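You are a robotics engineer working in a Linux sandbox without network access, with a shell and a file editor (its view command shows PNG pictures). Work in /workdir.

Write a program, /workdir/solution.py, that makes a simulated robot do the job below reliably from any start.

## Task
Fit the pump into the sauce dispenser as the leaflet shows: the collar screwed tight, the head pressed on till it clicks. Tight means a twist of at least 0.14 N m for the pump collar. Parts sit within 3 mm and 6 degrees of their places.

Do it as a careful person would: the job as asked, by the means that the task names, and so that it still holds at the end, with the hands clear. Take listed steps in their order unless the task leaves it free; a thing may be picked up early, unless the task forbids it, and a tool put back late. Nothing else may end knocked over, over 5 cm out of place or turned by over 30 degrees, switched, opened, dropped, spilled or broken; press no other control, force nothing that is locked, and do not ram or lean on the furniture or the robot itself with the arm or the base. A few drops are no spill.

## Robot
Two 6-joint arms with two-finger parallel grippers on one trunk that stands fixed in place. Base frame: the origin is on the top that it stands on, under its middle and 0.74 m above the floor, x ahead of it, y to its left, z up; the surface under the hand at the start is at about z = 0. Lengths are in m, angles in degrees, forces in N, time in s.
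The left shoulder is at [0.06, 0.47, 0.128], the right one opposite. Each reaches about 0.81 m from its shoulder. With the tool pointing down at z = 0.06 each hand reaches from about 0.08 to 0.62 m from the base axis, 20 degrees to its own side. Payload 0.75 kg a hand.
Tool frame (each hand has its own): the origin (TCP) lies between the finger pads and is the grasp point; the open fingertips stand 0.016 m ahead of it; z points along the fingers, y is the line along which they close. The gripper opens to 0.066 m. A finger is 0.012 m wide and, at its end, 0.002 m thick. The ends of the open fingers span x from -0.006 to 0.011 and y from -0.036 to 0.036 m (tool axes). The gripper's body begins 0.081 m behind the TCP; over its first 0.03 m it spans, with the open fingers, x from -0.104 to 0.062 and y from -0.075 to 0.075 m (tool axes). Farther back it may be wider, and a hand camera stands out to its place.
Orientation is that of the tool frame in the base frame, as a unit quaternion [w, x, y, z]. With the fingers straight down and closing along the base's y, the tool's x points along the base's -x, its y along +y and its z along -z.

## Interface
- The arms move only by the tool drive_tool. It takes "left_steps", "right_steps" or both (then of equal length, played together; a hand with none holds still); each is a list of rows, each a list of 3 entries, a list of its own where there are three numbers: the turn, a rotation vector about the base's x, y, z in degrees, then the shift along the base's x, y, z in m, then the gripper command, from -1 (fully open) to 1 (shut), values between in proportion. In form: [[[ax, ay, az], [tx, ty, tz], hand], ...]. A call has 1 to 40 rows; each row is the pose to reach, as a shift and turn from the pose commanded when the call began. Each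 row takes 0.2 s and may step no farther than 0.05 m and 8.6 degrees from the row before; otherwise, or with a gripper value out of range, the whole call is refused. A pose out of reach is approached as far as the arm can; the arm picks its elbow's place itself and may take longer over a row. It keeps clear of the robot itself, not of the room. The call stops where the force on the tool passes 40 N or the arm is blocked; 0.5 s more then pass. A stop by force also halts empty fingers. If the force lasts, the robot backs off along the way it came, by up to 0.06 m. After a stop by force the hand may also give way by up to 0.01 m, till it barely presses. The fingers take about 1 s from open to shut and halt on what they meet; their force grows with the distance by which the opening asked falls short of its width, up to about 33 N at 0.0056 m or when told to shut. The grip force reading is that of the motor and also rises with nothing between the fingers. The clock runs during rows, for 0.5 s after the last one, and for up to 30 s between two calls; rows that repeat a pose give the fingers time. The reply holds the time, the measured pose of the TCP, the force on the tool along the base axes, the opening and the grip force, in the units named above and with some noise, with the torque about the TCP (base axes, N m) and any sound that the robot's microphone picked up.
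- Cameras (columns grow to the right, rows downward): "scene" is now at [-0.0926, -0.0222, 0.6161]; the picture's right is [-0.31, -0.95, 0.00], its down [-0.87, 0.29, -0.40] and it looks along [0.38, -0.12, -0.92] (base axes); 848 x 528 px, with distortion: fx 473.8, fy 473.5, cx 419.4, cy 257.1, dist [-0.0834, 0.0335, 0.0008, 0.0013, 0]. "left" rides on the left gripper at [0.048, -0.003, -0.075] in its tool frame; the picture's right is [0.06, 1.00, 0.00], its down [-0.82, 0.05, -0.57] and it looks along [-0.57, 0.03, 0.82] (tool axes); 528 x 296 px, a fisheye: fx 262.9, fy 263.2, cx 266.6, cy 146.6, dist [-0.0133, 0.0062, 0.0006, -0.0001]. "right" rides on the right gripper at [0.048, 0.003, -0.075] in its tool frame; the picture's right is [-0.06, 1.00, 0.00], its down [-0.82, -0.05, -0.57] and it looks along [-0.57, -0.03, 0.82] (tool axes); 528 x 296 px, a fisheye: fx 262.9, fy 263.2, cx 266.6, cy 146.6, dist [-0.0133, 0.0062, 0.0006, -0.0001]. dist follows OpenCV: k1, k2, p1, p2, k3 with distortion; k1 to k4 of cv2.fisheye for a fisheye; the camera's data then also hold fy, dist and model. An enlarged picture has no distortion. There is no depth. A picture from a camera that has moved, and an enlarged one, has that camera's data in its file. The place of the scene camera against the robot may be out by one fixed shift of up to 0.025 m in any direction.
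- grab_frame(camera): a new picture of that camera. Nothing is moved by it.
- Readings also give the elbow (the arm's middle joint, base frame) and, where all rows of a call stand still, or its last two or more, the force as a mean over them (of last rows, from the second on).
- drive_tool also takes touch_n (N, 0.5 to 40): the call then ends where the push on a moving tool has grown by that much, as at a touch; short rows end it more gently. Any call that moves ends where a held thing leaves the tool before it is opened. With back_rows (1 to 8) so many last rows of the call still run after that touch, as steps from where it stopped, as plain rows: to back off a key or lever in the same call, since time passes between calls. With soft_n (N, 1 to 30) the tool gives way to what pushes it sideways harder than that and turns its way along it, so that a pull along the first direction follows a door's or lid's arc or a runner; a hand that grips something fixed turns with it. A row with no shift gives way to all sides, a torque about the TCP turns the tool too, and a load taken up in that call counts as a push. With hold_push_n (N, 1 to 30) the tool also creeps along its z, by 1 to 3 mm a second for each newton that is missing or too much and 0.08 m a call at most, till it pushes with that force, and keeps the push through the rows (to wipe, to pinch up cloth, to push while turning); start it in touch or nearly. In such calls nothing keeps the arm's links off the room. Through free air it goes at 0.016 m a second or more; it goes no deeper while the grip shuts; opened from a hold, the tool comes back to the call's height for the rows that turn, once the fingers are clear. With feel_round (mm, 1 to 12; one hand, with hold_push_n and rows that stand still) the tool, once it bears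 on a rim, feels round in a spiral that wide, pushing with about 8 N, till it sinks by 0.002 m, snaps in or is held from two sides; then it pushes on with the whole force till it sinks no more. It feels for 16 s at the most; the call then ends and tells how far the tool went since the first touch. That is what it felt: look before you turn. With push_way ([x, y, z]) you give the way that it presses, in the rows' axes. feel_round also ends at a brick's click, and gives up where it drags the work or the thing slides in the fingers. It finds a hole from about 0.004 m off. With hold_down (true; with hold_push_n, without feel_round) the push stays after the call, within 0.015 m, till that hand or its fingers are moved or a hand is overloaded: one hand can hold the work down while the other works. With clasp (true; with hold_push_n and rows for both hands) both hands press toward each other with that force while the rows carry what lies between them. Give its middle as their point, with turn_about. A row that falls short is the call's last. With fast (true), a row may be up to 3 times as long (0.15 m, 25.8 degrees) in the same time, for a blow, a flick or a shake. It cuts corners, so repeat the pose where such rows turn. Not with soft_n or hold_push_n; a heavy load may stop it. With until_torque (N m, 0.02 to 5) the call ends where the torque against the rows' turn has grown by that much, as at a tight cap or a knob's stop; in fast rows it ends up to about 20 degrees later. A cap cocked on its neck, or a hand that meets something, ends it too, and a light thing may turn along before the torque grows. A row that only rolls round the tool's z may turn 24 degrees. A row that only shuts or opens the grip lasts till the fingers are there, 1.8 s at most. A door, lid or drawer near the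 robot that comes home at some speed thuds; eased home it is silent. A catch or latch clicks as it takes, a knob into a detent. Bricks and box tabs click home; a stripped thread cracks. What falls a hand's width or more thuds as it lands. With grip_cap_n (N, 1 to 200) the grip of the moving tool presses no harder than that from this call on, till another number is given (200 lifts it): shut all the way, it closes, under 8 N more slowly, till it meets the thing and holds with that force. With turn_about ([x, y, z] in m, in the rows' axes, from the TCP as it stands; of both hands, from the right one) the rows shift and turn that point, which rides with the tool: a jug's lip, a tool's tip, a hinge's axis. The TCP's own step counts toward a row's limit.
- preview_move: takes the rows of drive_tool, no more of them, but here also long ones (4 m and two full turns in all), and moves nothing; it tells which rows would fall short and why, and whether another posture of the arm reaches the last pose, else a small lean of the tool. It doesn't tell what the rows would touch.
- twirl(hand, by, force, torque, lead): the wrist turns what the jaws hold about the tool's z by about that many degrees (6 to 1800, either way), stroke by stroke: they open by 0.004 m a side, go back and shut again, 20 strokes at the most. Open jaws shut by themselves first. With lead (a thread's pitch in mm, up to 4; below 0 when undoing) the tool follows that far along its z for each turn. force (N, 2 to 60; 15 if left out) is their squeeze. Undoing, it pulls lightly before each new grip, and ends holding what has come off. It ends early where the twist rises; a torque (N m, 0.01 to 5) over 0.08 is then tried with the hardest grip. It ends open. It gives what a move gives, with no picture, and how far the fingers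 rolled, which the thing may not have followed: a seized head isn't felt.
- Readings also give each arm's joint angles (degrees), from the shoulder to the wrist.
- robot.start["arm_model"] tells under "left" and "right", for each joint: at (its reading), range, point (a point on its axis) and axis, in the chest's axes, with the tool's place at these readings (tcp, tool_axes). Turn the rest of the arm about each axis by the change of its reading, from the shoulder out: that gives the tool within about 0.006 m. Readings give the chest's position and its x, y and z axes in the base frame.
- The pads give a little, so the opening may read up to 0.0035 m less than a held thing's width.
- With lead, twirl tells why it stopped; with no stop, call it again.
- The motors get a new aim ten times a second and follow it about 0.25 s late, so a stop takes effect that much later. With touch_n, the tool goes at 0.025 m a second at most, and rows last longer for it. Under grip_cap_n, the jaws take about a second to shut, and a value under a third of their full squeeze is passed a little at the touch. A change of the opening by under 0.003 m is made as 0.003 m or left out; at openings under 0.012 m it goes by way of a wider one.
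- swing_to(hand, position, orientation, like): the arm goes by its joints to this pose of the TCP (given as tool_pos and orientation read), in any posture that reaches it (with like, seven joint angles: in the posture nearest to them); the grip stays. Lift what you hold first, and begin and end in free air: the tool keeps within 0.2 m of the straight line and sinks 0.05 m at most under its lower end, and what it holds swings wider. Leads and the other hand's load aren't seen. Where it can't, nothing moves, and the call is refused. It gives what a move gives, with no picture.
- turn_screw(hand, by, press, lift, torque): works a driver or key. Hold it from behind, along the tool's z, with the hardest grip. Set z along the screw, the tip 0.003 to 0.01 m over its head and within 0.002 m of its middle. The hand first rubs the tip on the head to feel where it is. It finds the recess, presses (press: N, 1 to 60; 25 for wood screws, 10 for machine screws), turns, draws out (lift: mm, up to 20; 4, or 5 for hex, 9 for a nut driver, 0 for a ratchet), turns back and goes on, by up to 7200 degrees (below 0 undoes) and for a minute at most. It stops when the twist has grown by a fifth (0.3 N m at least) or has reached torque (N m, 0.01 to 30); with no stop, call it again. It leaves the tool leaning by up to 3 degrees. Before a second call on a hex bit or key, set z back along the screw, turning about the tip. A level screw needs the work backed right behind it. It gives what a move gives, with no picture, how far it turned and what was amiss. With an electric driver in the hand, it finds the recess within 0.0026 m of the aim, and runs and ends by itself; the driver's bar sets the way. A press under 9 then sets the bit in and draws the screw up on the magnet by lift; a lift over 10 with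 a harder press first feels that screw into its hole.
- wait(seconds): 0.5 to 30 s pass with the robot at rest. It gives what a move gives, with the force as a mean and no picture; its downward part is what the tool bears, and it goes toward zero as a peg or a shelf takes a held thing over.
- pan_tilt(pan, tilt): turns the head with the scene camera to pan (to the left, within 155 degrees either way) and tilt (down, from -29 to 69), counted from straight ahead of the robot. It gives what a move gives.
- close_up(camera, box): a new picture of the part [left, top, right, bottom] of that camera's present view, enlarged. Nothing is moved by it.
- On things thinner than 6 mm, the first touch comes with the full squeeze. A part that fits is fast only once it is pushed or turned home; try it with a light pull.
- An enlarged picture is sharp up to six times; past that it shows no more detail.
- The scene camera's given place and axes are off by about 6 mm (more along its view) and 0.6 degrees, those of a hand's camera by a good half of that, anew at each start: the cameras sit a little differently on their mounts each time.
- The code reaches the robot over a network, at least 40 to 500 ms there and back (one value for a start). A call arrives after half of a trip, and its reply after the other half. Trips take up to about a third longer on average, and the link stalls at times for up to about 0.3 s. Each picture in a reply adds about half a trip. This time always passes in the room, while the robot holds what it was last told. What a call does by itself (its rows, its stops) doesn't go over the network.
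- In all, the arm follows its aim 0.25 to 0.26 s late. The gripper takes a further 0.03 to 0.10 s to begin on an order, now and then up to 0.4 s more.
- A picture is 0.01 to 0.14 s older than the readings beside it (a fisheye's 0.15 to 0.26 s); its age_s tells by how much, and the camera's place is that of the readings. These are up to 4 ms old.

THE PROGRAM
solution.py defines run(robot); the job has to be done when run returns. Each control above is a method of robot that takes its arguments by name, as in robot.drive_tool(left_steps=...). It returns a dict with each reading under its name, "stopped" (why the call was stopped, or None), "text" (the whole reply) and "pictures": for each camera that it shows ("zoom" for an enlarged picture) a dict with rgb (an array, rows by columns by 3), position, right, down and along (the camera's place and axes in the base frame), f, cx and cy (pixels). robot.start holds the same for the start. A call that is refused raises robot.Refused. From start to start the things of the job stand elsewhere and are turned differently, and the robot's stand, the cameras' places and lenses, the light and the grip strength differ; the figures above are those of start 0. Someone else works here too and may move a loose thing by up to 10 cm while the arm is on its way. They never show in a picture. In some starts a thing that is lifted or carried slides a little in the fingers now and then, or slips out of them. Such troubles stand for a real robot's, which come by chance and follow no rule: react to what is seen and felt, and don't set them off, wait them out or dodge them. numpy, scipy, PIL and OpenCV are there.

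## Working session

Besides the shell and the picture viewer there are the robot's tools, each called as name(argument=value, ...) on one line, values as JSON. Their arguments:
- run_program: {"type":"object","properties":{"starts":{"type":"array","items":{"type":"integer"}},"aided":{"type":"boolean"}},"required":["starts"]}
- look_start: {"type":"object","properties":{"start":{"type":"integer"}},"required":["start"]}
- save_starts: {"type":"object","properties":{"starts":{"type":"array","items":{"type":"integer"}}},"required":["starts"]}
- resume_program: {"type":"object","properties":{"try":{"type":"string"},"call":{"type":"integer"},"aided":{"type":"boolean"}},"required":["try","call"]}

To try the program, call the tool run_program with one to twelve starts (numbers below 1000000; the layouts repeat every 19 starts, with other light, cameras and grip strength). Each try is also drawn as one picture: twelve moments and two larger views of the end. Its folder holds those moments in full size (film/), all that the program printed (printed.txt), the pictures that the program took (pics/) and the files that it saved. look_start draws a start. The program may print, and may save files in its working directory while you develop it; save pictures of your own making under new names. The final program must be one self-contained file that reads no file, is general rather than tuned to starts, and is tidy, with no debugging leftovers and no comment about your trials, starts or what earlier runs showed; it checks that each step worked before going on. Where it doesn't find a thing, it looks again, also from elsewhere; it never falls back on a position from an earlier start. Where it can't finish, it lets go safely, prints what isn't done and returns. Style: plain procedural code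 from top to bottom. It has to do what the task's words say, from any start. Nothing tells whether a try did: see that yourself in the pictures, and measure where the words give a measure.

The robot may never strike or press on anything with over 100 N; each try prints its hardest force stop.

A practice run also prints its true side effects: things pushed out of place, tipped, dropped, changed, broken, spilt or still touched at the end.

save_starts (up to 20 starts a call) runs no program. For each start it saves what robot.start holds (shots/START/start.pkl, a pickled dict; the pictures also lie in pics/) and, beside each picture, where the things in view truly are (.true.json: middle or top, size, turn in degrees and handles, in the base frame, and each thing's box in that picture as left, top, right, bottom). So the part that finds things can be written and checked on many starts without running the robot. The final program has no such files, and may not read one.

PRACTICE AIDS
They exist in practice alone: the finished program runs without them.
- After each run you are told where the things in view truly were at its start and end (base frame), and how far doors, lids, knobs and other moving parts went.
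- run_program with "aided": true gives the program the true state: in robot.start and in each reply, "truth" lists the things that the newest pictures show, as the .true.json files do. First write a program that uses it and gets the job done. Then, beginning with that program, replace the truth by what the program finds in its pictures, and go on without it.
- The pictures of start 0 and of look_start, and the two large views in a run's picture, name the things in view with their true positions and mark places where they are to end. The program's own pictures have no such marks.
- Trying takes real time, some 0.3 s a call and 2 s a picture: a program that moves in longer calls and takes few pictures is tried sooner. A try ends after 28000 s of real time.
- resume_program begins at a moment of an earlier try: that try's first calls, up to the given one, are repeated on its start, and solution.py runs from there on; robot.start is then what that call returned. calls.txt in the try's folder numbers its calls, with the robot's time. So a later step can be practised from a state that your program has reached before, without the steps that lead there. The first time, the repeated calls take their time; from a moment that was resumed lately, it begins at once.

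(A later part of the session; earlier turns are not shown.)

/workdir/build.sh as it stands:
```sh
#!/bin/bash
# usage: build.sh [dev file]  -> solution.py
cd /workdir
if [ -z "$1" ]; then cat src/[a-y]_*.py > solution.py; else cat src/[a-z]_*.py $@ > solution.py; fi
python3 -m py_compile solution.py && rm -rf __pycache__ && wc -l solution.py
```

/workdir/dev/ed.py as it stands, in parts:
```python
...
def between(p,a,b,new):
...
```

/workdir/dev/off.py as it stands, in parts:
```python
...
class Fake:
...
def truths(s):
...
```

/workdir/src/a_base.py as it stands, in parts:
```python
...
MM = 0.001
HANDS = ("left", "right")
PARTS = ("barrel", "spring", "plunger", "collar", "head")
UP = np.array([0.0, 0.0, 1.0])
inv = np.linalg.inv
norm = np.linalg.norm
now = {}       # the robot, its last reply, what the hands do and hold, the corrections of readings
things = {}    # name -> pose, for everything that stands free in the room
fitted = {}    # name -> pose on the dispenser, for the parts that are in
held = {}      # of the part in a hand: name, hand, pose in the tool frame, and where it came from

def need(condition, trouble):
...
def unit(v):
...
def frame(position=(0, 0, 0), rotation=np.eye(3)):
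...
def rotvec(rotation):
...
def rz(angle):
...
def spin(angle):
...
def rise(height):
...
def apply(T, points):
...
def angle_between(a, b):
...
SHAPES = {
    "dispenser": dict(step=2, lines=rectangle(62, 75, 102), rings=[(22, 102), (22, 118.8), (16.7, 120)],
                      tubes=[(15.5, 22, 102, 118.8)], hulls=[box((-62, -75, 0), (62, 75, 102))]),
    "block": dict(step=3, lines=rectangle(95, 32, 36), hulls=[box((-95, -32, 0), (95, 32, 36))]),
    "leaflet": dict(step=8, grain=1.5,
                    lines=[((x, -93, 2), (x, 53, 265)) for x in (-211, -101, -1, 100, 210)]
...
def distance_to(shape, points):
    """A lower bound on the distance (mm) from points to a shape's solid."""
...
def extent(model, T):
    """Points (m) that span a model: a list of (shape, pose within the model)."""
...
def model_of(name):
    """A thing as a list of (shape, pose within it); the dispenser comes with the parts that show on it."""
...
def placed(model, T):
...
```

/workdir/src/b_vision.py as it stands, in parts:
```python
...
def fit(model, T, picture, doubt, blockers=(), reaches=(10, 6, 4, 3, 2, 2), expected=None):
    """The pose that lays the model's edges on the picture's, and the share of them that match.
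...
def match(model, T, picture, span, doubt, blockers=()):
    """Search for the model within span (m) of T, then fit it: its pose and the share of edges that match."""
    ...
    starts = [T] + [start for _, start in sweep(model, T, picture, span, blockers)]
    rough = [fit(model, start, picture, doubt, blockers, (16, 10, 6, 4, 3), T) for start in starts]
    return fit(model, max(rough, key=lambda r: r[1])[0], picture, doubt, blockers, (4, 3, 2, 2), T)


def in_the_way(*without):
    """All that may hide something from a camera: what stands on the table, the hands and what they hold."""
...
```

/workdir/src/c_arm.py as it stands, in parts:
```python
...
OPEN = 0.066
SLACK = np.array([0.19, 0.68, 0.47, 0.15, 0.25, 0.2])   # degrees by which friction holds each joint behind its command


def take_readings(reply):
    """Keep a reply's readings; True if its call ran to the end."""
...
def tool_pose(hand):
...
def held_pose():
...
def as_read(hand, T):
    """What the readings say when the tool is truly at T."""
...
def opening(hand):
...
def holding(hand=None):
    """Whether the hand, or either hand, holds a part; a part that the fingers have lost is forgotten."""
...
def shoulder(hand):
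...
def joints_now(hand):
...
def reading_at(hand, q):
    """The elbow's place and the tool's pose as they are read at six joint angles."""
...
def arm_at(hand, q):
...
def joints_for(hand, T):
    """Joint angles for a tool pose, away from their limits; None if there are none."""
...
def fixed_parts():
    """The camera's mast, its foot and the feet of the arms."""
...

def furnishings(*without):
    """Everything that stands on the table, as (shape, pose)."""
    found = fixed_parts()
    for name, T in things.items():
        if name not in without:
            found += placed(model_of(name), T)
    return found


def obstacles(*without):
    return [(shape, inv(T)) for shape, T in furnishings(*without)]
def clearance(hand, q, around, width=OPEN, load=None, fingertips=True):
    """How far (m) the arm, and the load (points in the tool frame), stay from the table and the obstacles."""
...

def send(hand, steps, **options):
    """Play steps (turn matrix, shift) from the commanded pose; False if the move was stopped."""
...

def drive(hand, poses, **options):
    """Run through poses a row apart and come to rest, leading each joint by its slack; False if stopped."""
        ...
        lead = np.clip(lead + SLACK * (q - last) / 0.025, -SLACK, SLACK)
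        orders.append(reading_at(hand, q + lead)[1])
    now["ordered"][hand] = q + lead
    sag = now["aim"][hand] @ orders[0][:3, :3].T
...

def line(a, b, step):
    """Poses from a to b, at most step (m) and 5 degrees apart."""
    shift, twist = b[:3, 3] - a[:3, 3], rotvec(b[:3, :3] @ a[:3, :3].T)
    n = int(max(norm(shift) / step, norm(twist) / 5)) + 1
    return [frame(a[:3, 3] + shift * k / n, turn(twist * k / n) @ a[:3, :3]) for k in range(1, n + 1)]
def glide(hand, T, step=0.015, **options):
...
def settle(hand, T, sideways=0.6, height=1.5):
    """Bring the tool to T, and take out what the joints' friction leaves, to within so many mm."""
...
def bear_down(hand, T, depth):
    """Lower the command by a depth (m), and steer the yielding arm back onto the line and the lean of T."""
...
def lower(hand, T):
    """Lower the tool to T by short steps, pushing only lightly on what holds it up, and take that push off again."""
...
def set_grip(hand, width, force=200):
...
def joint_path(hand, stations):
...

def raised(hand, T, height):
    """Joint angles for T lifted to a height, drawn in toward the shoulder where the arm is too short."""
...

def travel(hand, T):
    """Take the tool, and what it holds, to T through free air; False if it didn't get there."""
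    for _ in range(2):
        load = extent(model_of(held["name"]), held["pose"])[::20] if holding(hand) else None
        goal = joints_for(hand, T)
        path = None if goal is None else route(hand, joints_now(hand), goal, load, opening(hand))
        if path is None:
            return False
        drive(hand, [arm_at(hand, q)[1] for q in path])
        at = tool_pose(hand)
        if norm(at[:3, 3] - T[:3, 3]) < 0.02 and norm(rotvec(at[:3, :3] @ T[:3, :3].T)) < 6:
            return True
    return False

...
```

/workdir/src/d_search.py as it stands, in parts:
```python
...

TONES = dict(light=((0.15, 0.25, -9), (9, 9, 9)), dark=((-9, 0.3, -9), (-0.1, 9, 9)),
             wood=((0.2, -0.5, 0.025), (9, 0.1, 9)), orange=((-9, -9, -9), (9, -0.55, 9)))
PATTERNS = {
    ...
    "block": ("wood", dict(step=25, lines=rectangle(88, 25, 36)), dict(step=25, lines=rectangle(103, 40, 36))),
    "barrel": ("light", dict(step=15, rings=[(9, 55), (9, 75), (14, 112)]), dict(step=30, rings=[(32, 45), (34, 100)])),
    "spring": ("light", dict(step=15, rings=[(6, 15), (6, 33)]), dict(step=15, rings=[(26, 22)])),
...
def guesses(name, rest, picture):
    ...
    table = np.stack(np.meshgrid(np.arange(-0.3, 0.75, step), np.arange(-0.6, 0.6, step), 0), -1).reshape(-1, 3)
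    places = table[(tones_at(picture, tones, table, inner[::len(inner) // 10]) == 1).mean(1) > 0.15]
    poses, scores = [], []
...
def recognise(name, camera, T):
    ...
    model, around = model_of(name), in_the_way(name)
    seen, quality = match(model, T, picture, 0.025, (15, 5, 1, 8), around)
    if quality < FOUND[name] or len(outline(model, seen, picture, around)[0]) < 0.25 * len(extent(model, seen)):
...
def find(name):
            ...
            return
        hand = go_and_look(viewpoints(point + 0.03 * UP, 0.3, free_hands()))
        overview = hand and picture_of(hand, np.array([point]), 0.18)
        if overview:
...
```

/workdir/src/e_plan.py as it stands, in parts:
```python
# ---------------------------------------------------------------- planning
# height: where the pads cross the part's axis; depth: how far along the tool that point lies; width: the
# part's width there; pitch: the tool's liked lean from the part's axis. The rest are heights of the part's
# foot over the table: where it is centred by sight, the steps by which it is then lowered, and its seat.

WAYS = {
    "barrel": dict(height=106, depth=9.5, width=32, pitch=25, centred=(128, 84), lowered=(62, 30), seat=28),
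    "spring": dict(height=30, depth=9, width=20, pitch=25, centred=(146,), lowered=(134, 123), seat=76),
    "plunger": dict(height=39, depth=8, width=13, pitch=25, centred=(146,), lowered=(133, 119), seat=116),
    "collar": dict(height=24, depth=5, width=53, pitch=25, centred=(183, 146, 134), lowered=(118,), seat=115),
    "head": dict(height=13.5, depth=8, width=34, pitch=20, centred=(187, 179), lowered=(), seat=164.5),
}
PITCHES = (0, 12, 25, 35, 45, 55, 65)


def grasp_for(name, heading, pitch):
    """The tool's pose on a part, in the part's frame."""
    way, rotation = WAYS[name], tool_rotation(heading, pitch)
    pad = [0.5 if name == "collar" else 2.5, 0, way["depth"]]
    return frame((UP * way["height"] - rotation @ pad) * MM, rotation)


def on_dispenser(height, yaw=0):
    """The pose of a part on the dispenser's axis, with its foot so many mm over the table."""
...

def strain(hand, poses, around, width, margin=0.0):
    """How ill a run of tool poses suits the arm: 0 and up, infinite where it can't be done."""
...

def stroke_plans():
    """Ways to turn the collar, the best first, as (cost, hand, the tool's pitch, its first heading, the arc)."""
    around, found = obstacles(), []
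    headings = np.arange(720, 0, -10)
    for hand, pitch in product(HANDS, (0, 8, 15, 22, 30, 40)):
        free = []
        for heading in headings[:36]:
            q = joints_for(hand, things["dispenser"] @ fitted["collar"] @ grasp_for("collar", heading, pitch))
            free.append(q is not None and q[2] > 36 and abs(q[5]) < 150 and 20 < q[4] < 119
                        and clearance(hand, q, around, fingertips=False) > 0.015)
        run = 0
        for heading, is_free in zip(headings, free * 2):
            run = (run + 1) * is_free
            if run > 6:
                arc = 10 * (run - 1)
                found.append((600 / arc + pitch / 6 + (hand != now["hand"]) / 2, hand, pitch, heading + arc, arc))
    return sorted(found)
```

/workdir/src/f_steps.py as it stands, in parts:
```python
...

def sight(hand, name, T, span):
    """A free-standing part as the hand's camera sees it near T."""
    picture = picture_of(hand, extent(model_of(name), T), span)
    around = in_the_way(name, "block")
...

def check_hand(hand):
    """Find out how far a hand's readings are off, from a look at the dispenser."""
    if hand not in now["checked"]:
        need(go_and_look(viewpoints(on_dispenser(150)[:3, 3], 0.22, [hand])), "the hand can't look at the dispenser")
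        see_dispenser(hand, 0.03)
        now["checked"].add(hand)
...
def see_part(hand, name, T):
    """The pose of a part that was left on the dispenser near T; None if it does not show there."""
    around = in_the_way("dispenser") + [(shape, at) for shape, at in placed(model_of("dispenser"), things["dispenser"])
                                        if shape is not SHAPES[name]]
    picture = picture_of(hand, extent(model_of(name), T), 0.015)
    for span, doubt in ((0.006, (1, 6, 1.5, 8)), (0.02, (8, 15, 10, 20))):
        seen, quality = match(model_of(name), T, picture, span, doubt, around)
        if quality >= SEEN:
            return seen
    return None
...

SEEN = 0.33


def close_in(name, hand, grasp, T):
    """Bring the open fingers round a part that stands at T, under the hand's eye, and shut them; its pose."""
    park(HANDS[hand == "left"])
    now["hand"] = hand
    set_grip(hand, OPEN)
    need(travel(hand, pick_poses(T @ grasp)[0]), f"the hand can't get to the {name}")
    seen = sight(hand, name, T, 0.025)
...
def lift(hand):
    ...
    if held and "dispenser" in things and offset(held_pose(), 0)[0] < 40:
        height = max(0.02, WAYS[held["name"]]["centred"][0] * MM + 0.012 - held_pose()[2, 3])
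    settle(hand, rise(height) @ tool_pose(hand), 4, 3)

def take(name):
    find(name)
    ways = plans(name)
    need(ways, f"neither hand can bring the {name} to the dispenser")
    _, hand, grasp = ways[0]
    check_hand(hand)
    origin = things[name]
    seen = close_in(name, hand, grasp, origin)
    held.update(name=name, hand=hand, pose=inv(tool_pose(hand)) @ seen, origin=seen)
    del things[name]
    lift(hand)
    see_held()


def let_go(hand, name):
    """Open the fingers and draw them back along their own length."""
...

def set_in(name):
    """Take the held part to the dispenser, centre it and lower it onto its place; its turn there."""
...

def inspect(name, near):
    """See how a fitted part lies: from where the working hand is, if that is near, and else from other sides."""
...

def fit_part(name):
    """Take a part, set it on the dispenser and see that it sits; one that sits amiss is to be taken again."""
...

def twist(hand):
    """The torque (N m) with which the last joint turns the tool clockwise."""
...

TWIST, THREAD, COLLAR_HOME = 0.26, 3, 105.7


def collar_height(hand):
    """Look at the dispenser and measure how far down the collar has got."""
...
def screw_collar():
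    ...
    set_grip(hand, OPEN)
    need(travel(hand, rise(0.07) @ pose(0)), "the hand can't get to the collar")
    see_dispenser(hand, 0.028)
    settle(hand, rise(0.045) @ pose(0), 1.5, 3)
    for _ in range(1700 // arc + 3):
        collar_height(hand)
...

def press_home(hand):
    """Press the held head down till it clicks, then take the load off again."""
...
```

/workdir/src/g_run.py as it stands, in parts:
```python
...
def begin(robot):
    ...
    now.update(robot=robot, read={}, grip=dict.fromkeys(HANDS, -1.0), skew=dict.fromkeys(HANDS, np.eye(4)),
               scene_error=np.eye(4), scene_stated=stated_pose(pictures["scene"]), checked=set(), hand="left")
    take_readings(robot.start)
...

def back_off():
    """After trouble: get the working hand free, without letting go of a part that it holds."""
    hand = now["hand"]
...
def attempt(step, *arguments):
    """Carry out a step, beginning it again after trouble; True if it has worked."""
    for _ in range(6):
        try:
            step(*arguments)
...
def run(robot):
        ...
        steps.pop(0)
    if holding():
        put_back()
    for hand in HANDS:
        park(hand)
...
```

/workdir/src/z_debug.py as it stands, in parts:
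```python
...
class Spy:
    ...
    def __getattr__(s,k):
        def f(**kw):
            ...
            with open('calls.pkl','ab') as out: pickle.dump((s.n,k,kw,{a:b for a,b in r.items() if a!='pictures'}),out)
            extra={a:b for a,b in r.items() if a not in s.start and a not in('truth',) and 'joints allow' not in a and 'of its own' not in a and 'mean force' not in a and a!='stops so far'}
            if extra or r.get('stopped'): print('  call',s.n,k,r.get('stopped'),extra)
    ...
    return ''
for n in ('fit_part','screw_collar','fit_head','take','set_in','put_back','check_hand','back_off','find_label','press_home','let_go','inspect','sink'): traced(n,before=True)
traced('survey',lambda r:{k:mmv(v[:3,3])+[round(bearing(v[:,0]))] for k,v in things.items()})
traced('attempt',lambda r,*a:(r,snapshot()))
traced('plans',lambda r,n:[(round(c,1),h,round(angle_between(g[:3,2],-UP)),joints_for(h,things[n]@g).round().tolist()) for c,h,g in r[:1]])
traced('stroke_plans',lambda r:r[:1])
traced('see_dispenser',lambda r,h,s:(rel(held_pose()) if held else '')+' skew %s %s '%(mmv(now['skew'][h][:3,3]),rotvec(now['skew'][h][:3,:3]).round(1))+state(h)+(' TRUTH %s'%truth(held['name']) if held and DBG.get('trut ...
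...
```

```bash
cd /workdir && python3 - <<'E'
from dev.ed import *
sub(A,'held = {}      # of the part in a hand: name, hand, pose in the tool frame, and where it came from','held = {}      # of the part in a hand: its name, the hand, and its pose in the tool frame')
sub(A,'PARTS = ("barrel", "spring", "plunger", "collar", "head")\n','')
# vision
sub(B,'''    rough = [fit(model, start, picture, doubt, blockers, (16, 10, 6, 4, 3), T) for start in starts]
''','''    rough = [fit(model, start, picture, doubt, blockers, (16, 10, 6, 4, 3), T) for start in starts]
    rough.append(fit(model, T, picture, doubt, blockers, (4, 3, 3)))
''')
# arms
sub(C,'''SLACK = np.array([0.19, 0.68, 0.47, 0.15, 0.25, 0.2])   # degrees by which friction holds each joint behind its command
''','''SLACK = np.array([0.19, 0.68, 0.47, 0.15, 0.25, 0.2])   # degrees by which friction holds each joint back
''')
between(C,'def furnishings','def obstacles','''def furnishings(*without):
    """Everything that stands on the table, as (shape, pose)."""
    found = fixed_parts()
    for name, T in things.items():
        if name not in without:
            found += placed(model_of(name), T)
    return [(shape, at) for shape, at in found if not any(shape is SHAPES[name] for name in without)]


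''')
between(C,'def send(','def drive','''def rows_for(hand, steps):
    return {hand + "_steps": [[rotvec(rotation).tolist(), list(map(float, shift)), now["grip"][hand]]
                              for rotation, shift in steps]}


def within_reach(hand, T):
    """Whether the robot itself finds that the arm can get to T, and a little nearer in, without meeting its body."""
    at = now["read"][hand]
    poses = [reading_at(hand, q)[1] for q in np.linspace(joints_now(hand), joints_for(hand, rise(0.045) @ T), 9)[1:]]
    poses += [as_read(hand, frame(draw * inward(hand, T)) @ T) for draw in (0, 0.008)]
    steps = [(U[:3, :3] @ at[:3, :3].T, U[:3, 3] - at[:3, 3]) for U in poses]
    return "fall short" not in now["robot"].preview_move(**rows_for(hand, steps))["text"]


def send(hand, steps, **options):
    """Play steps (turn matrix, shift) from the commanded pose; False if the move was stopped."""
    done = take_readings(now["robot"].drive_tool(**rows_for(hand, steps), **options))
    now["aim"][hand] = steps[-1][0] @ now["aim"][hand] if done else now["read"][hand][:3, :3]
    return done


''')
sub(C,'''        orders.append(reading_at(hand, q + lead)[1])
''','''        orders += line(orders[-1], reading_at(hand, q + lead)[1], 0.047, 8.2)
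''')
sub(C,'''def line(a, b, step):
    """Poses from a to b, at most step (m) and 5 degrees apart."""''','''def line(a, b, step, angle=5):
    """Poses from a to b, at most a step (m) and an angle apart."""''')
sub(C,'norm(twist) / 5)) + 1','norm(twist) / angle)) + 1')
between(C,'def raised(','def travel','''def inward(hand, T):
    return unit((shoulder(hand) - T[:3, 3]) * [1, 1, 0])


def raised(hand, T, height, draw):
    """Joint angles for T lifted to a height and drawn in toward the shoulder, by more where the arm is too short."""
    for more in (0, 0.04, 0.08, 0.13, 0.2, -0.05, -0.1):
        q = joints_for(hand, frame(UP * (height - T[2, 3]) + (draw + more) * inward(hand, T)) @ T)
        if q is not None:
            return q
    return None


def route(hand, q_from, q_to, load=None, width=OPEN):
    """The shortest of a few paths between two postures that keeps clear of things, or else the clearest."""
    around = obstacles()
    ends = [(arm_at(hand, q)[1], q) for q in (q_from, q_to)]
    wanted = min([0.025] + [clearance(hand, q, around, width, load) - 0.002 for _, q in ends])
    best = (-1, None)
    for draw, height in product((0, 0.1), (0, 0.2, 0.25, 0.3, 0.36, 0.42)):
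        over = [raised(hand, T, height, draw) for T, _ in ends if T[2, 3] < height - 0.01]
        path = joint_path(hand, [q_from] + [q for q in over if q is not None] + [q_to])
        gap = min(clearance(hand, q, around, width, load) for q in path)
        if gap >= wanted:
            return path
        best = max(best, (gap, path), key=lambda b: b[0])
    return best[1] if best[0] > 0 else None


''')
sub(C,'''    for _ in range(2):
        load = extent(model_of(held["name"]), held["pose"])[::20] if holding(hand) else None
        goal = joints_for(hand, T)
        path = None if goal is None else route(hand, joints_now(hand), goal, load, opening(hand))
        if path is None:
''','''    goal = joints_for(hand, T)
    if goal is None:
        return False
    now["goal"] = hand, goal
    for _ in range(2):
        load = extent(model_of(held["name"]), held["pose"])[::20] if holding(hand) else None
        path = route(hand, joints_now(hand), goal, load, opening(hand))
        if path is None:
''')
# search
sub(D,'''TONES = dict(light=((0.15, 0.25, -9), (9, 9, 9)), dark=((-9, 0.3, -9), (-0.1, 9, 9)),
             wood=((0.2, -0.5, 0.025), (9, 0.1, 9)), orange=((-9, -9, -9), (9, -0.55, 9)))''','''TONES = dict(light=((0.15, 0.25, -9), (9, 9, 9)), grey=((-0.2, 0.23, -9), (9, 9, 9)),
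             dark=((-9, 0.3, -9), (-0.1, 9, 9)), wood=((0.2, -0.5, 0.025), (9, 0.1, 9)),
             orange=((-9, -9, -9), (9, -0.55, 9)))''')
sub(D,'"barrel": ("light",','"barrel": ("grey",')
sub(D,'''    places = table[(tones_at''','''    table = table[norm(table - picture["T"][:3, 3], axis=1) < (1 if picture["camera"] == "scene" else 0.45)]
    places = table[(tones_at''')
sub(D,'match(model, T, picture, 0.025, (15, 5, 1, 8), around)','match(model, T, picture, 0.025, (15, 5, 1 if camera == "scene" else 2.5, 8), around)')
sub(D,'''        hand = go_and_look(viewpoints(point + 0.03 * UP, 0.3, free_hands()))
''','''        views = viewpoints(point + 0.03 * UP, 0.3, free_hands())
        if views and "dispenser" in things:
            check_hand(views[0][1])
        hand = go_and_look(views)
''')
# plans
between(P,'# height: where','def grasp_for','''# height: where the pads cross the part's axis; depth: how far along the tool that point lies; width: the
# part's width there; pitch: the tool's liked lean from the part's axis; steepest: the most lean with which
# the hand's camera sees the dispenser. The rest are heights of the part's foot over the table: where it
# clears the dispenser, where it is centred by sight, the steps by which it is then lowered, and its seat.

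WAYS = {
    "barrel": dict(height=106, depth=9.5, width=32, pitch=23, steepest=48,
                   clear=136, centred=(112, 84), lowered=(62, 30), seat=28),
    "spring": dict(height=30, depth=9, width=20, pitch=25, steepest=68,
                   clear=154, centred=(146,), lowered=(134, 123), seat=76),
    "plunger": dict(height=39, depth=8, width=13, pitch=25, steepest=68,
                    clear=154, centred=(146,), lowered=(133, 119), seat=116),
    "collar": dict(height=24, depth=5, width=53, pitch=25, steepest=58,
                   clear=191, centred=(183, 146, 134), lowered=(118,), seat=115),
    "head": dict(height=13.5, depth=8, width=34, pitch=20, steepest=48,
                 clear=195, centred=(187, 179), lowered=(), seat=164.5),
}
PITCHES = (0, 12, 24, 32, 39, 45, 55, 65)
THREAD, COLLAR_HOME = 3, 105.7   # mm: the collar's way in a turn, and the height of its foot when tight


'''.replace('centred=(112, 84)','centred=(84,)'))
between(P,'def strain','def stroke_plans','''def shunned(hand, q):
    """A cost for postures near those in which the present step has met with trouble."""
    return 6 * sum(hand == other and np.abs(q - bad).max() < 30 for other, bad in now["troubles"])


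def strain(hand, poses, around, width, margin=0.0):
    """How ill a run of tool poses suits the arm: 0 and up, infinite where it can't be done."""
    cost, last = 0, None
    for T in poses:
        q = joints_for(hand, T)
        if q is None or (last is not None and np.abs(q - last).max() > 70):
            return np.inf
        gap = clearance(hand, q, around, width) - margin
        if gap < 0.002:
            return np.inf
        cost = max(cost, (max(0, 0.03 - gap) / 0.012) ** 2 + (max(0, 55 - q[2]) / 15) ** 2
                   + (max(0, 32 - q[4]) / 9) ** 2 + (q[3] / 70) ** 2 + (q[5] / 130) ** 4 + shunned(hand, q))
        last = q
    return cost


def pick_poses(T):
    """For a grasp pose T: the tool's poses to look from, to grip at and to lift to."""
    return [T @ rise(-0.055), T, rise(0.045) @ T]


def place_poses(name, hand, yaw, grasp):
    """The tool's poses to look from, far enough back to see the dispenser's top, to enter at and to let go at."""
    way = WAYS[name]
    entry = on_dispenser(way["clear"], yaw) @ grasp
    end = on_dispenser(min(way["lowered"], default=way["seat"]), yaw) @ grasp
    eye, along, back = (entry @ now["mount"][hand])[:3, 3], entry[:3, 2], unit(entry[:3, 0] * [1, 1, 0])
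    beyond = (things["dispenser"][:3, 3] - eye - along * (0.102 - eye[2]) / along[2]) @ back
    return [frame(max(0.045, beyond + 0.02) * back + 0.005 * UP) @ entry, entry, end]


def best_seat(name, hand, grasp, around):
    """The least strain with which the hand sets the part in, and the part's turn on the dispenser for it."""
    if angle_between(grasp[:3, 2], -UP) > WAYS[name]["steepest"]:
        return np.inf, 0
    return min((strain(hand, place_poses(name, hand, yaw, grasp), around, WAYS[name]["width"] * MM + 0.012), yaw)
               for yaw in ([0] if name == "head" else range(0, 360, 15)))


def best_grip(name, T):
    """The hand and the grasp for a part at T: one that serves to set it in if there is any, or else to move it."""
    around, found = obstacles(name), []
    for hand, pitch in product(HANDS, PITCHES):
        lean = (abs(pitch - WAYS[name]["pitch"]) / 20) ** 2
        common = None if name == "head" else best_seat(name, hand, grasp_for(name, 0, pitch), around)[0]
        for heading in range(0, 360, 15):
            if name == "head" and abs(np.cos(np.radians(heading))) > 0.75:
                continue
            grasp = grasp_for(name, heading, pitch)
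            cost = lean + strain(hand, pick_poses(T @ grasp), around, OPEN)
            if cost < np.inf:
                seating = best_seat(name, hand, grasp, around)[0] if common is None else common
                found.append((cost + min(seating, 50), hand, grasp))
    for _, hand, grasp in sorted(found, key=lambda plan: plan[0])[:30]:
        if within_reach(hand, T @ grasp):
            return hand, grasp
    need(False, f"neither hand can take the {name}")


def free_places(hand, grasp):
    """Upright poses on the table round the dispenser at which the hand can leave a part, the best first."""
    around, found = obstacles(), []
    middle = things["dispenser"][:3, 3] if "dispenser" in things else [0.25, 0, 0]
    for distance, direction in product((0.17, 0.23, 0.3), range(0, 360, 20)):
        place = middle + rz(direction) @ [distance, 0, 0]
        room = min(distance_to(shape, apply(back, [place + 0.02 * UP]) / MM)[0] for shape, back in around)
        for yaw in range(0, 360, 30) if room > 60 and -0.1 < place[0] < 0.5 and abs(place[1]) < 0.4 else ():
            T = frame(place, rz(yaw))
            cost = strain(hand, pick_poses(T @ grasp), around, OPEN) + 10 * distance + 10 * abs(place[1]) + 200 / room
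            if cost < np.inf:
                found.append((cost, T))
    return [T for _, T in sorted(found, key=lambda place: place[0])]


''')
between(P,'def stroke_plans',None,'''def stroke_plans():
    """Ways to turn the collar, the best first, as (cost, hand, the tool's pitch, its first heading, the arc)."""
    around, found = obstacles(), []
    headings = np.arange(720, 0, -10)
    for hand, pitch in product(HANDS, (0, 8, 15, 22, 30, 40)):
        free = {}
        for heading in headings[:36]:
            T = things["dispenser"] @ fitted["collar"] @ grasp_for("collar", heading, pitch)
            q, over = joints_for(hand, T), joints_for(hand, rise(0.05) @ T)
            if q is not None and over is not None and over[2] > 32 and abs(q[5]) < 150 and 20 < q[4] < 119:
                if clearance(hand, q, around, fingertips=False) > 0.015:
                    free[heading % 360] = shunned(hand, over)
        run = 0
        for heading in headings:
            run = (run + 1) * (heading % 360 in free)
            if run > 6:
                arc = 10 * (run - 1)
                cost = 600 / arc + pitch / 6 + (hand != now["hand"]) / 2 + free[(heading + arc) % 360]
                found.append((cost, hand, pitch, heading + arc, arc))
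    return sorted(found)
''')
# steps
sub(F,'''

def sight(''','''
SEEN = 0.33   # the share of a part's edges that has to match


def sight(''')
sub(F,'''    around = in_the_way("dispenser") + [(shape, at) for shape, at in placed(model_of("dispenser"), things["dispenser"])
                                        if shape is not SHAPES[name]]
''','')
sub(F,'match(model_of(name), T, picture, span, doubt, around)\n        if quality >= SEEN:\n            return seen','match(model_of(name), T, picture, span, doubt, in_the_way(name))\n        if quality >= SEEN:\n            return seen')
sub(F,'SEEN = 0.33\n\n\ndef close_in','def close_in')
sub(F,'''WAYS[held["name"]]["centred"][0] * MM + 0.012 - held_pose()[2, 3])''','''WAYS[held["name"]]["clear"] * MM + 0.004 - held_pose()[2, 3])''')
between(F,'def take(','def let_go','''def take(name):
    find(name)
    hand, grasp = best_grip(name, things[name])
    check_hand(hand)
    seen = close_in(name, hand, grasp, things[name])
    held.update(name=name, hand=hand, pose=inv(tool_pose(hand)) @ seen)
    del things[name]
    lift(hand)
    see_held()


''')
between(F,'def set_in(','def inspect','''def set_down():
    """Stand the held part on a free place on the table."""
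    name, hand = held["name"], held["hand"]
    for T in free_places(hand, inv(held["pose"]))[:3]:
        if holding() and travel(hand, rise(0.045) @ T @ inv(held["pose"])):
            see_held()
            settle(hand, rise(0.012) @ T @ inv(held["pose"]))
            lower(hand, rise(-0.012) @ T @ inv(held["pose"]))
            things[name] = T
            let_go(hand, name)


def set_in(name):
    """Take the part, bring it to the dispenser, centre it and lower it onto its place."""
    if not holding():
        take(name)
    hand, way = held["hand"], WAYS[name]
    cost, yaw = best_seat(name, hand, inv(held["pose"]), obstacles())
    if cost == np.inf:
        set_down()
    need(cost < np.inf, f"the {name} has to be taken anew")
    arrived = travel(hand, place_poses(name, hand, yaw, inv(held["pose"]))[0])
    need(holding(), f"the {name} has slipped out of the fingers")
    need(arrived, "the hand can't get to the dispenser")
    see_dispenser(hand, 0.025)
    need(settle(hand, on_dispenser(way["clear"], yaw) @ inv(held["pose"]), 2, 3), "the part has met something")
    for height in way["centred"]:
        centre(height, yaw)
    for height in way["lowered"]:
        sink(height, yaw)


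''')
between(F,'def fit_part(','def twist','''TWIST = 0.26   # N m: enough over the 0.14 asked for to cover the error of the reading


def leave(name):
    """Let go of a part that has been set in."""
    fitted[name] = rise(WAYS[name]["seat"] * MM)
    let_go(held["hand"], name)


def take_again(name, seen):
    things[name] = seen
    del fitted[name]
    need(False, f"the {name} sits amiss")


def fit_part(name):
    """Set a part on the dispenser and see that it sits."""
    survey()
    fresh = name not in fitted
    if fresh:
        set_in(name)
        leave(name)
    seen = inspect(name, fresh and name != "spring")
    sideways, up, tilt, _ = offset(seen, WAYS[name]["seat"])
    if sideways > 2.5 or abs(up) > 3.5 or tilt > 5:
        take_again(name, seen)


''')
sub(F,'''TWIST, THREAD, COLLAR_HOME = 0.26, 3, 105.7


''','')
sub(F,'''    now["hand"] = hand

    def pose''','''    check_hand(hand)
    park(HANDS[hand == "left"])
    now["hand"] = hand

    def pose''')
sub(F,'''    need(travel(hand, rise(0.07) @ pose(0)), "the hand can't get to the collar")
    see_dispenser(hand, 0.028)
    settle(hand, rise(0.045) @ pose(0), 1.5, 3)
''','''    need(travel(hand, rise(0.05) @ pose(0)), "the hand can't get to the collar")
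    see_dispenser(hand, 0.028)
    settle(hand, rise(0.035) @ pose(0), 1.5, 3)
''')
between(F,'def press_home',None,'''def press(hand, depth):
    """Bear down till the head clicks or the tool has sunk by a depth (m), and take the load off again."""
    T, pressed, clicked = tool_pose(hand), 0, False
    while pressed < 0.11 and not clicked and tool_pose(hand)[2, 3] > T[2, 3] - depth:
        moved = bear_down(hand, T, 0.004)
        clicked = any(sound in str(now["reply"].get("heard")) for sound in ("snap", "click"))
        pressed += 0.004
        if not moved:
            return clicked
    ahead = pressed - (T[2, 3] - tool_pose(hand)[2, 3]) - 0.005
    for _ in range(3 if ahead > 0 else 0):
        bear_down(hand, T, -ahead / 3)
    return clicked


def right_head(seen, turn_it, press_it):
    """Turn the head on its stem till the spout stands over the label, and press on its top with the fingertips."""
    hand, grasp = best_grip("head", seen)
    check_hand(hand)
    seen = close_in("head", hand, grasp, seen)
    if turn_it:
        axis = frame(seen[:3, 3])
        settle(hand, axis @ spin(-offset(seen, 0)[3]) @ inv(axis) @ tool_pose(hand), 1.5, 3)
    gripped = tool_pose(hand)
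    let_go(hand, "head")
    if press_it:
        set_grip(hand, 0.014)
        settle(hand, rise(0.026) @ gripped, 1)
        press(hand, 0.02)
        glide(hand, gripped @ rise(-0.05), 0.012)
        set_grip(hand, OPEN)


def fit_head():
    """Press the head onto the stem till it clicks, and see that it is down with its spout over the label."""
    survey()
    find_label()
    seat, fresh = WAYS["head"]["seat"], "head" not in fitted
    if fresh:
        set_in("head")
        if not press(held["hand"], (offset(held_pose(), seat)[1] + 3) * MM):
            see_dispenser(held["hand"], 0.008)
            need(offset(held_pose(), seat)[1] < 8, "the head has not gone onto the stem")
        leave("head")
    for again in range(4):
        seen = inspect("head", fresh or again > 0)
        sideways, up, _, yaw = offset(seen, seat)
        if sideways > 5 or up > 9:
            take_again("head", seen)
        if up < 2.5 and abs(yaw) < 3:
            return
        right_head(seen, abs(yaw) > 2, up > 2)
    need(False, "the head does not sit as it should")
''')
sub(G,'''checked=set(), hand="left")''','''checked=set(), hand="left",
               troubles=[], goal=(None, None))''')
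sub(G,'''    for _ in range(6):
        try:''','''    now["troubles"].clear()
    for _ in range(6):
        try:''')
sub(G,'''            back_off()
''','''            now["troubles"].append(now["goal"])
            back_off()
''')
sub(G,'''        put_back()
''','''        attempt(set_down)
''')
sub(Z,"'put_back','check_hand','back_off','find_label','press_home'","'set_down','check_hand','back_off','find_label','press','right_head'")
between(Z,"traced('plans'","traced('stroke_plans'","""traced('best_grip',lambda r,n,T:(r[0],round(angle_between(r[1][:3,2],-UP)),joints_for(r[0],T@r[1]).round().tolist()))
traced('within_reach',lambda r,*a:r)
""")
sub(Z,"a!='stops so far'}","a!='stops so far' and k!='preview_move'}")
E
cat > dev/t_plan.py <<'E'
from dev.st import *
np.set_printoptions(precision=0,suppress=True)
ns['within_reach']=lambda h,T:True
for s in map(int,sys.argv[1:]):
    d=pickle.load(open(f'shots/{s}/start.pkl','rb')); begin(Fake(d)); out={}
    for n,t in truths(s).items():
        T=frame([*t['centre'][:2],t['foot_top_z'][0]],rz(t['yaw'])); things[n]=T@frame([0,0.0275,0]) if n=='head' else T
    if 'block' not in things: things['block']=rise(-0.026)@things['spring']
    line_=''; t=time.time()
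    for name in ('barrel','spring','plunger','collar','head'):
        if name in things:
            try:
                h,g=best_grip(name,things[name]); c1=strain(h,pick_poses(things[name]@g),obstacles(name),OPEN); del things[name]; c,yaw=best_seat(name,h,g,obstacles())
                a=joints_for(h,pick_poses(T:=(frame()))[0]) if 0 else None
                line_+=f' | {name[:4]} {h[0]} p{angle_between(g[:3,2],-UP):.0f} {c1:.1f}+{c:.1f}'; now['hand']=h
            except RuntimeError as e: line_+=f' | {name} NONE'; del things[name]
        fitted[name]=rise(WAYS[name]['seat']*MM)
        if name=='collar':
            w=stroke_plans(); line_+=' | turn %s p%d arc%d'%(w[0][1][0],w[0][2],w[0][4]) if w else ' | turn NONE'; fitted[name]=rise(.1057)
    print(s,line_,'%.1fs'%(time.time()-t),flush=True)
E
python3 -m dev.t_plan 0 1 2 3 4 5 6 7 8 9 > /tmp/a & python3 -m dev.t_plan 10 11 12 13 14 15 16 17 18 > /tmp/b; wait; cat /tmp/a /tmp/b
```

```text
0  | barr l p24 0.0+2.5 | spri l p24 2.1+3.7 | plun l p24 0.6+2.7 | coll r p24 0.5+1.5 | turn r p0 arc290 | head r p12 0.3+1.1 4.7s
1  | barr l p24 0.0+2.5 | spri l p24 2.1+3.7 | plun l p24 0.6+2.7 | coll r p12 1.2+1.5 | turn l p0 arc290 | head r p24 1.3+1.1 3.7s
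2  | barr l p24 0.0+2.5 | spri l p24 2.1+3.7 | plun r p24 0.6+2.7 | coll r p24 0.2+1.5 | turn r p0 arc290 | head r p12 0.3+1.1 4.6s
3  | barr l p24 0.0+2.5 | spri l p24 2.0+3.8 | plun r p24 0.6+2.7 | coll r p24 0.3+1.5 | turn r p0 arc290 | head r p12 0.7+1.1 4.4s
4  | barr r p24 0.0+2.5 | spri l p32 2.6+4.1 | plun r p32 0.6+2.7 | coll r p24 0.3+1.5 | turn r p0 arc290 | head r p24 1.6+1.3 4.2s
5  | spri r p24 2.0+3.7 | plun r p24 0.6+2.7 | coll r p12 0.0+1.5 | turn r p0 arc290 | head r p12 0.3+1.1 3.6s
6  | barr r p24 0.0+2.5 | spri r p24 2.0+3.7 | plun l p24 0.6+2.7 | coll r p24 0.7+1.5 | turn r p0 arc290 | head r p12 0.3+1.1 4.5s
7  | barr l p24 1.8+2.5 | spri l p24 2.1+3.7 | plun l p24 0.6+2.7 | coll r p24 0.0+1.5 | turn l p0 arc290 | head r p24 1.5+1.2 3.6s
8  | barr l p24 0.0+2.5 | spri r p24 2.0+3.8 | plun l p24 0.6+2.7 | coll r p24 0.3+1.5 | turn l p8 arc150 | head r p24 1.0+1.1 3.8s
9  | barr l p24 0.0+2.5 | spri l p24 2.1+3.7 | plun l p24 0.6+2.7 | coll l p24 0.4+1.5 | turn r p0 arc290 | head r p24 1.2+1.9 4.4s
10  | barr l p12 0.0+2.5 | spri l p24 2.1+3.7 | plun l p24 0.6+2.7 | coll r p24 0.0+1.5 | turn r p0 arc290 | head r p12 0.3+1.2 4.4s
11  | barr l p24 0.0+2.5 | spri l p24 2.1+3.7 | plun l p24 0.6+2.7 | coll r p24 0.9+1.5 | turn r p0 arc290 | head r p12 0.8+1.2 4.5s
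12  | barr l p24 0.0+2.5 | spri r p24 2.0+3.7 | plun l p24 0.6+2.7 | coll r p0 1.8+1.4 | turn r p0 arc290 | head r p24 2.9+1.9 4.4s
13  | barr r p24 0.0+2.5 | spri l p32 2.5+3.7 | plun l p32 0.8+2.7 | coll r p32 2.2+1.5 | turn r p0 arc290 | head r p12 2.4+1.1 3.6s
14  | barr r p24 0.0+2.5 | spri l p32 2.2+4.4 | plun l p39 0.9+2.7 | coll r p24 0.4+1.5 | turn r p0 arc290 | head r p12 0.3+1.1 4.1s
15  | barr l p24 0.0+2.5 | spri l p24 2.1+3.7 | plun l p24 0.6+2.7 | coll r p24 0.4+1.5 | turn r p0 arc300 | head r p12 0.3+1.1 4.5s
16  | barr l p24 0.0+2.5 | spri l p24 2.1+3.7 | plun l p24 0.6+2.7 | coll r p24 0.3+1.5 | turn r p0 arc290 | head r p0 1.8+1.2 4.3s
17  | barr l p24 0.0+2.5 | spri l p24 2.1+3.7 | plun r p24 0.6+2.7 | coll l p24 0.1+1.5 | turn r p0 arc290 | head r p12 0.3+1.1 4.4s
18  | barr l p24 0.0+2.5 | spri l p24 2.2+3.7 | plun l p24 0.6+2.7 | coll r p24 0.2+1.5 | turn r p0 arc290 | head r p12 0.6+1.2 4.6s
```

```bash
cd /workdir && python3 - <<'E'
from dev.ed import *
between(F,'def set_down(','def set_in','''def set_down():
    """Stand the part that a hand holds, if there is one, on a free place on the table."""
    for T in free_places(held["hand"], inv(held["pose"]))[:3] if holding() else ():
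        name, hand, goal = held["name"], held["hand"], T @ inv(held["pose"])
        if travel(hand, rise(0.045) @ goal) and holding():
            settle(hand, rise(0.012) @ goal)
            lower(hand, rise(-0.012) @ goal)
            things[name] = T
            let_go(hand, name)
        if not holding():
            return


''')
sub(G,'''    if holding():
        attempt(set_down)
''','''    attempt(set_down)
''')
E
./build.sh dev/none.py
```

```text
1580 solution.py
```

run_program(starts=[39,43,25,26,27,28,29,30,31,32,33,34], aided=true)

```text
start 39: the program crashed; ended at 127 s after 80 calls; force stops 0; side effects: none; picture: runs/030_start39/film.png
truly, at the start (base frame, m): sauce dispenser middle [0.321, 0.011, 0.06], turned -87.0 degrees; pump barrel middle [0.391, 0.254, 0.056], turned 174.0 degrees; pump spring middle [0.335, 0.194, 0.046], turned -105.0 degrees; pump plunger middle [0.32, 0.136, 0.055], turned -105.0 degrees; pump collar middle [0.197, -0.374, 0.019], turned 153.0 degrees; pump head middle [0.304, -0.121, 0.012], turned -43.0 degrees; pump parts block middle [0.335, 0.194, 0.018], turned -105.0 degrees; pump leaflet middle [0.601, 0.182, 0.133], turned -90.0 degrees
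truly, at the end (base frame, m): sauce dispenser middle [0.321, 0.011, 0.06], turned -87.0 degrees; pump barrel middle [0.321, 0.011, 0.084], turned 146.0 degrees; pump spring middle [0.335, 0.194, 0.046], turned -105.0 degrees; pump plunger middle [0.32, 0.136, 0.055], turned -105.0 degrees; pump collar middle [0.197, -0.374, 0.019], turned 153.0 degrees; pump head middle [0.304, -0.121, 0.012], turned -43.0 degrees; pump parts block middle [0.335, 0.194, 0.018], turned -105.0 degrees; pump leaflet middle [0.601, 0.182, 0.133], turned -90.0 degrees
  File "solution.py", line 1573, in run
    try: _run(Spy(robot))
         ~~~~^^^^^^^^^^^^
  File "solution.py", line 1492, in run
    while steps and attempt(*steps[0][1:]):
                    ~~~~~~~^^^^^^^^^^^^^^^
  File "solution.py", line 1543, in g
    r=f(*a,**k)
  File "solution.py", line 1474, in attempt
    step(*arguments)
    ~~~~^^^^^^^^^^^^
  File "solution.py", line 1543, in g
    r=f(*a,**k)
  File "solution.py", line 1295, in fit_part
    set_in(name)
    ~~~~~~^^^^^^
  File "solution.py", line 1543, in g
    r=f(*a,**k)
  File "solution.py", line 1242, in set_in
    take(name)
    ~~~~^^^^^^
  File "solution.py", line 1543, in g
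    r=f(*a,**k)
  File "solution.py", line 1186, in take
    seen = close_in(name, hand, grasp, things[name])
  File "solution.py", line 1543, in g
    r=f(*a,**k)
  File "solution.py", line 1162, in close_in
    need(settle(hand, seen @ grasp @ rise(-0.028), 1.5, 3), "the hand has met something")
         ~~~~~~^^^^^^^^^^^^^^^^^^^^^^^^^^^^^^^^^^^^^^^^^^^
  File "solution.py", line 638, in settle
    moved = drive(hand, [frame(at[:3, 3] + (0.8 * shift).clip(-0.004, 0.004),
                               turn((0.7 * twist).clip(-2, 2)) @ at[:3, :3])])
  File "solution.py", line 608, in drive
    if not send(hand, [(sag @ T[:3, :3] @ now["aim"][hand].T, T[:3, 3] - orders[i][:3, 3])
           ~~~~^^^^^^^^^^^^^^^^^^^^^^^^^^^^^^^^^^^^^^^^^^^^^^^^^^^^^^^^^^^^^^^^^^^^^^^^^^^
                       for T in orders[i + 1:i + 41]], **options):
                       ^^^^^^^^^^^^^^^^^^^^^^^^^^^^^^^^^^^^^^^^^^
  File "solution.py", line 591, in send
    done = take_readings(now["robot"].drive_tool(**rows_for(hand, steps), **options))
                                                   ~~~~~~~~^^^^^^^^^^^^^
  File "solution.py", line 576, in rows_for
    return {hand + "_steps": [[rotvec(rotation).tolist(), list(map(float, shift)), now["grip"][hand]]
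                               ~~~~~~^^^^^^^^^^
  File "solution.py", line 50, in rotvec
    return Rotation.from_matrix(rotation).as_rotvec(degrees=True)
           ~~~~~~~~~~~~~~~~~~~~^^^^^^^^^^
  File "scipy/spatial/transform/_rotation.pyx", line 1143, in scipy.spatial.transform._rotation.Rotation.from_matrix
ValueError: Non-positive determinant (left-handed or null coordinate frame) in rotation matrix 0: [[ 1.7708e+60  2.0338e+60 -1.4041e+59]
 [ 2.0338e+60  2.3358e+60 -1.6126e+59]
 [-1.4041e+59 -1.6126e+59  1.1134e+58]].

start 43: the program ran to its end; ended at 144 s after 247 calls; force stops 0; side effects: none; picture: runs/030_start43/film.png
truly, at the start (base frame, m): sauce dispenser middle [0.224, -0.083, 0.06], turned 137.0 degrees; pump spring middle [0.11, 0.141, 0.046], turned -103.0 degrees; pump plunger middle [0.097, 0.082, 0.055], turned -103.0 degrees; pump collar middle [0.045, -0.269, 0.019], turned -178.0 degrees; pump head middle [-0.078, -0.105, 0.012], turned -152.0 degrees; pump leaflet middle [0.379, 0.275, 0.133], turned -96.0 degrees
truly, at the end (base frame, m): sauce dispenser middle [0.224, -0.083, 0.06], turned 137.0 degrees; pump barrel middle [-0.096, 0.036, 0.056], turned 48.0 degrees; pump spring middle [0.11, 0.141, 0.046], turned -103.0 degrees; pump plunger middle [0.097, 0.082, 0.055], turned -103.0 degrees; pump collar middle [0.045, -0.269, 0.019], turned -178.0 degrees; pump head middle [-0.078, -0.105, 0.012], turned -152.0 degrees; pump leaflet middle [0.379, 0.275, 0.133], turned -96.0 degrees
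Trouble: neither hand can take the barrel.
Trouble: neither hand can take the barrel.
Trouble: neither hand can take the barrel.
Trouble: neither hand can take the barrel.
Trouble: neither hand can take the barrel.
Trouble: neither hand can take the barrel.
Not done: putting the barrel in, putting the spring in, putting the plunger in, putting the collar on, screwing the collar tight, pressing the head on.

start 25: the program crashed; ended at 151 s after 126 calls; force stops 0; side effects: sp spring is still touched; picture: runs/030_start25/film.png
truly, at the start (base frame, m): sauce dispenser middle [0.147, -0.078, 0.06], turned 164.0 degrees; pump barrel middle [0.151, 0.108, 0.056], turned 114.0 degrees; pump spring middle [0.074, 0.164, 0.046], turned -91.0 degrees; pump plunger middle [0.073, 0.104, 0.055], turned -91.0 degrees; pump collar middle [0.236, -0.221, 0.019], turned 71.0 degrees; pump head middle [0.03, -0.247, 0.012], turned -139.0 degrees; pump leaflet middle [0.387, 0.206, 0.133], turned -89.0 degrees
truly, at the end (base frame, m): sauce dispenser middle [0.147, -0.078, 0.06], turned 164.0 degrees; pump barrel middle [0.147, -0.079, 0.084], turned 111.0 degrees; pump spring middle [0.151, -0.08, 0.162], turned -90.0 degrees; pump plunger middle [0.073, 0.104, 0.055], turned -91.0 degrees; pump collar middle [0.236, -0.221, 0.019], turned 71.0 degrees; pump head middle [0.03, -0.247, 0.012], turned -139.0 degrees; pump parts block middle [0.074, 0.164, 0.018], turned -91.0 degrees; pump leaflet middle [0.387, 0.206, 0.133], turned -89.0 degrees
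in _run_code
  File "solution.py", line 1573, in run
    try: _run(Spy(robot))
         ~~~~^^^^^^^^^^^^
  File "solution.py", line 1492, in run
    while steps and attempt(*steps[0][1:]):
                    ~~~~~~~^^^^^^^^^^^^^^^
  File "solution.py", line 1543, in g
    r=f(*a,**k)
  File "solution.py", line 1474, in attempt
    step(*arguments)
    ~~~~^^^^^^^^^^^^
  File "solution.py", line 1543, in g
    r=f(*a,**k)
  File "solution.py", line 1295, in fit_part
    set_in(name)
    ~~~~~~^^^^^^
  File "solution.py", line 1543, in g
    r=f(*a,**k)
  File "solution.py", line 1256, in set_in
    sink(height, yaw)
    ~~~~^^^^^^^^^^^^^
  File "solution.py", line 1543, in g
    r=f(*a,**k)
  File "solution.py", line 1222, in sink
    centre(height + up + 3, yaw)
    ~~~~~~^^^^^^^^^^^^^^^^^^^^^^
  File "solution.py", line 1205, in centre
    need(settle(hand, on_dispenser(height, yaw) @ inv(held["pose"]), 0.5), "the part has met something")
         ~~~~~~^^^^^^^^^^^^^^^^^^^^^^^^^^^^^^^^^^^^^^^^^^^^^^^^^^^^^^^^^^
  File "solution.py", line 638, in settle
    moved = drive(hand, [frame(at[:3, 3] + (0.8 * shift).clip(-0.004, 0.004),
                               turn((0.7 * twist).clip(-2, 2)) @ at[:3, :3])])
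  File "solution.py", line 608, in drive
    if not send(hand, [(sag @ T[:3, :3] @ now["aim"][hand].T, T[:3, 3] - orders[i][:3, 3])
           ~~~~^^^^^^^^^^^^^^^^^^^^^^^^^^^^^^^^^^^^^^^^^^^^^^^^^^^^^^^^^^^^^^^^^^^^^^^^^^^
                       for T in orders[i + 1:i + 41]], **options):
                       ^^^^^^^^^^^^^^^^^^^^^^^^^^^^^^^^^^^^^^^^^^
  File "solution.py", line 591, in send
    done = take_readings(now["robot"].drive_tool(**rows_for(hand, steps), **options))
                                                   ~~~~~~~~^^^^^^^^^^^^^
  File "solution.py", line 576, in rows_for
    return {hand + "_steps": [[rotvec(rotation).tolist(), list(map(float, shift)), now["grip"][hand]]
                               ~~~~~~^^^^^^^^^^
  File "solution.py", line 50, in rotvec
    return Rotation.from_matrix(rotation).as_rotvec(degrees=True)
           ~~~~~~~~~~~~~~~~~~~~^^^^^^^^^^
  File "scipy/spatial/transform/_rotation.pyx", line 1143, in scipy.spatial.transform._rotation.Rotation.from_matrix
ValueError: Non-positive determinant (left-handed or null coordinate frame) in rotation matrix 0: [[ 0. -0. -0.]
 [-0.  0.  0.]
 [-0.  0.  0.]].

start 26: the program crashed; ended at 113 s after 80 calls; force stops 0; side effects: none; picture: runs/030_start26/film.png
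truly, at the start (base frame, m): sauce dispenser middle [0.367, 0.036, 0.06], turned -7.0 degrees; pump barrel middle [0.187, 0.454, 0.056], turned -32.0 degrees; pump spring middle [0.298, 0.238, 0.046], turned -93.0 degrees; pump plunger middle [0.295, 0.178, 0.055], turned -93.0 degrees; pump collar middle [0.536, -0.205, 0.019], turned -54.0 degrees; pump head middle [0.273, -0.135, 0.012], turned -119.0 degrees; pump parts block middle [0.298, 0.238, 0.018], turned -93.0 degrees; pump leaflet middle [0.58, 0.299, 0.133], turned -84.0 degrees
truly, at the end (base frame, m): sauce dispenser middle [0.367, 0.036, 0.06], turned -7.0 degrees; pump barrel middle [0.367, 0.037, 0.084], turned 51.0 degrees; pump spring middle [0.298, 0.238, 0.046], turned -93.0 degrees; pump plunger middle [0.295, 0.178, 0.055], turned -93.0 degrees; pump collar middle [0.536, -0.205, 0.019], turned -54.0 degrees; pump head middle [0.273, -0.135, 0.012], turned -119.0 degrees; pump parts block middle [0.298, 0.238, 0.018], turned -93.0 degrees; pump leaflet middle [0.58, 0.299, 0.133], turned -84.0 degrees
unpy.run_path("solution.py")["run"](Robot())
  File "solution.py", line 1573, in run
    try: _run(Spy(robot))
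         ~~~~^^^^^^^^^^^^
  File "solution.py", line 1492, in run
    while steps and attempt(*steps[0][1:]):
                    ~~~~~~~^^^^^^^^^^^^^^^
  File "solution.py", line 1543, in g
    r=f(*a,**k)
  File "solution.py", line 1474, in attempt
    step(*arguments)
    ~~~~^^^^^^^^^^^^
  File "solution.py", line 1543, in g
    r=f(*a,**k)
  File "solution.py", line 1295, in fit_part
    set_in(name)
    ~~~~~~^^^^^^
  File "solution.py", line 1543, in g
    r=f(*a,**k)
  File "solution.py", line 1242, in set_in
    take(name)
    ~~~~^^^^^^
  File "solution.py", line 1543, in g
    r=f(*a,**k)
  File "solution.py", line 1186, in take
    seen = close_in(name, hand, grasp, things[name])
  File "solution.py", line 1543, in g
    r=f(*a,**k)
  File "solution.py", line 1162, in close_in
    need(settle(hand, seen @ grasp @ rise(-0.028), 1.5, 3), "the hand has met something")
         ~~~~~~^^^^^^^^^^^^^^^^^^^^^^^^^^^^^^^^^^^^^^^^^^^
  File "solution.py", line 638, in settle
    moved = drive(hand, [frame(at[:3, 3] + (0.8 * shift).clip(-0.004, 0.004),
                               turn((0.7 * twist).clip(-2, 2)) @ at[:3, :3])])
  File "solution.py", line 608, in drive
    if not send(hand, [(sag @ T[:3, :3] @ now["aim"][hand].T, T[:3, 3] - orders[i][:3, 3])
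           ~~~~^^^^^^^^^^^^^^^^^^^^^^^^^^^^^^^^^^^^^^^^^^^^^^^^^^^^^^^^^^^^^^^^^^^^^^^^^^^
                       for T in orders[i + 1:i + 41]], **options):
                       ^^^^^^^^^^^^^^^^^^^^^^^^^^^^^^^^^^^^^^^^^^
  File "solution.py", line 591, in send
    done = take_readings(now["robot"].drive_tool(**rows_for(hand, steps), **options))
                                                   ~~~~~~~~^^^^^^^^^^^^^
  File "solution.py", line 576, in rows_for
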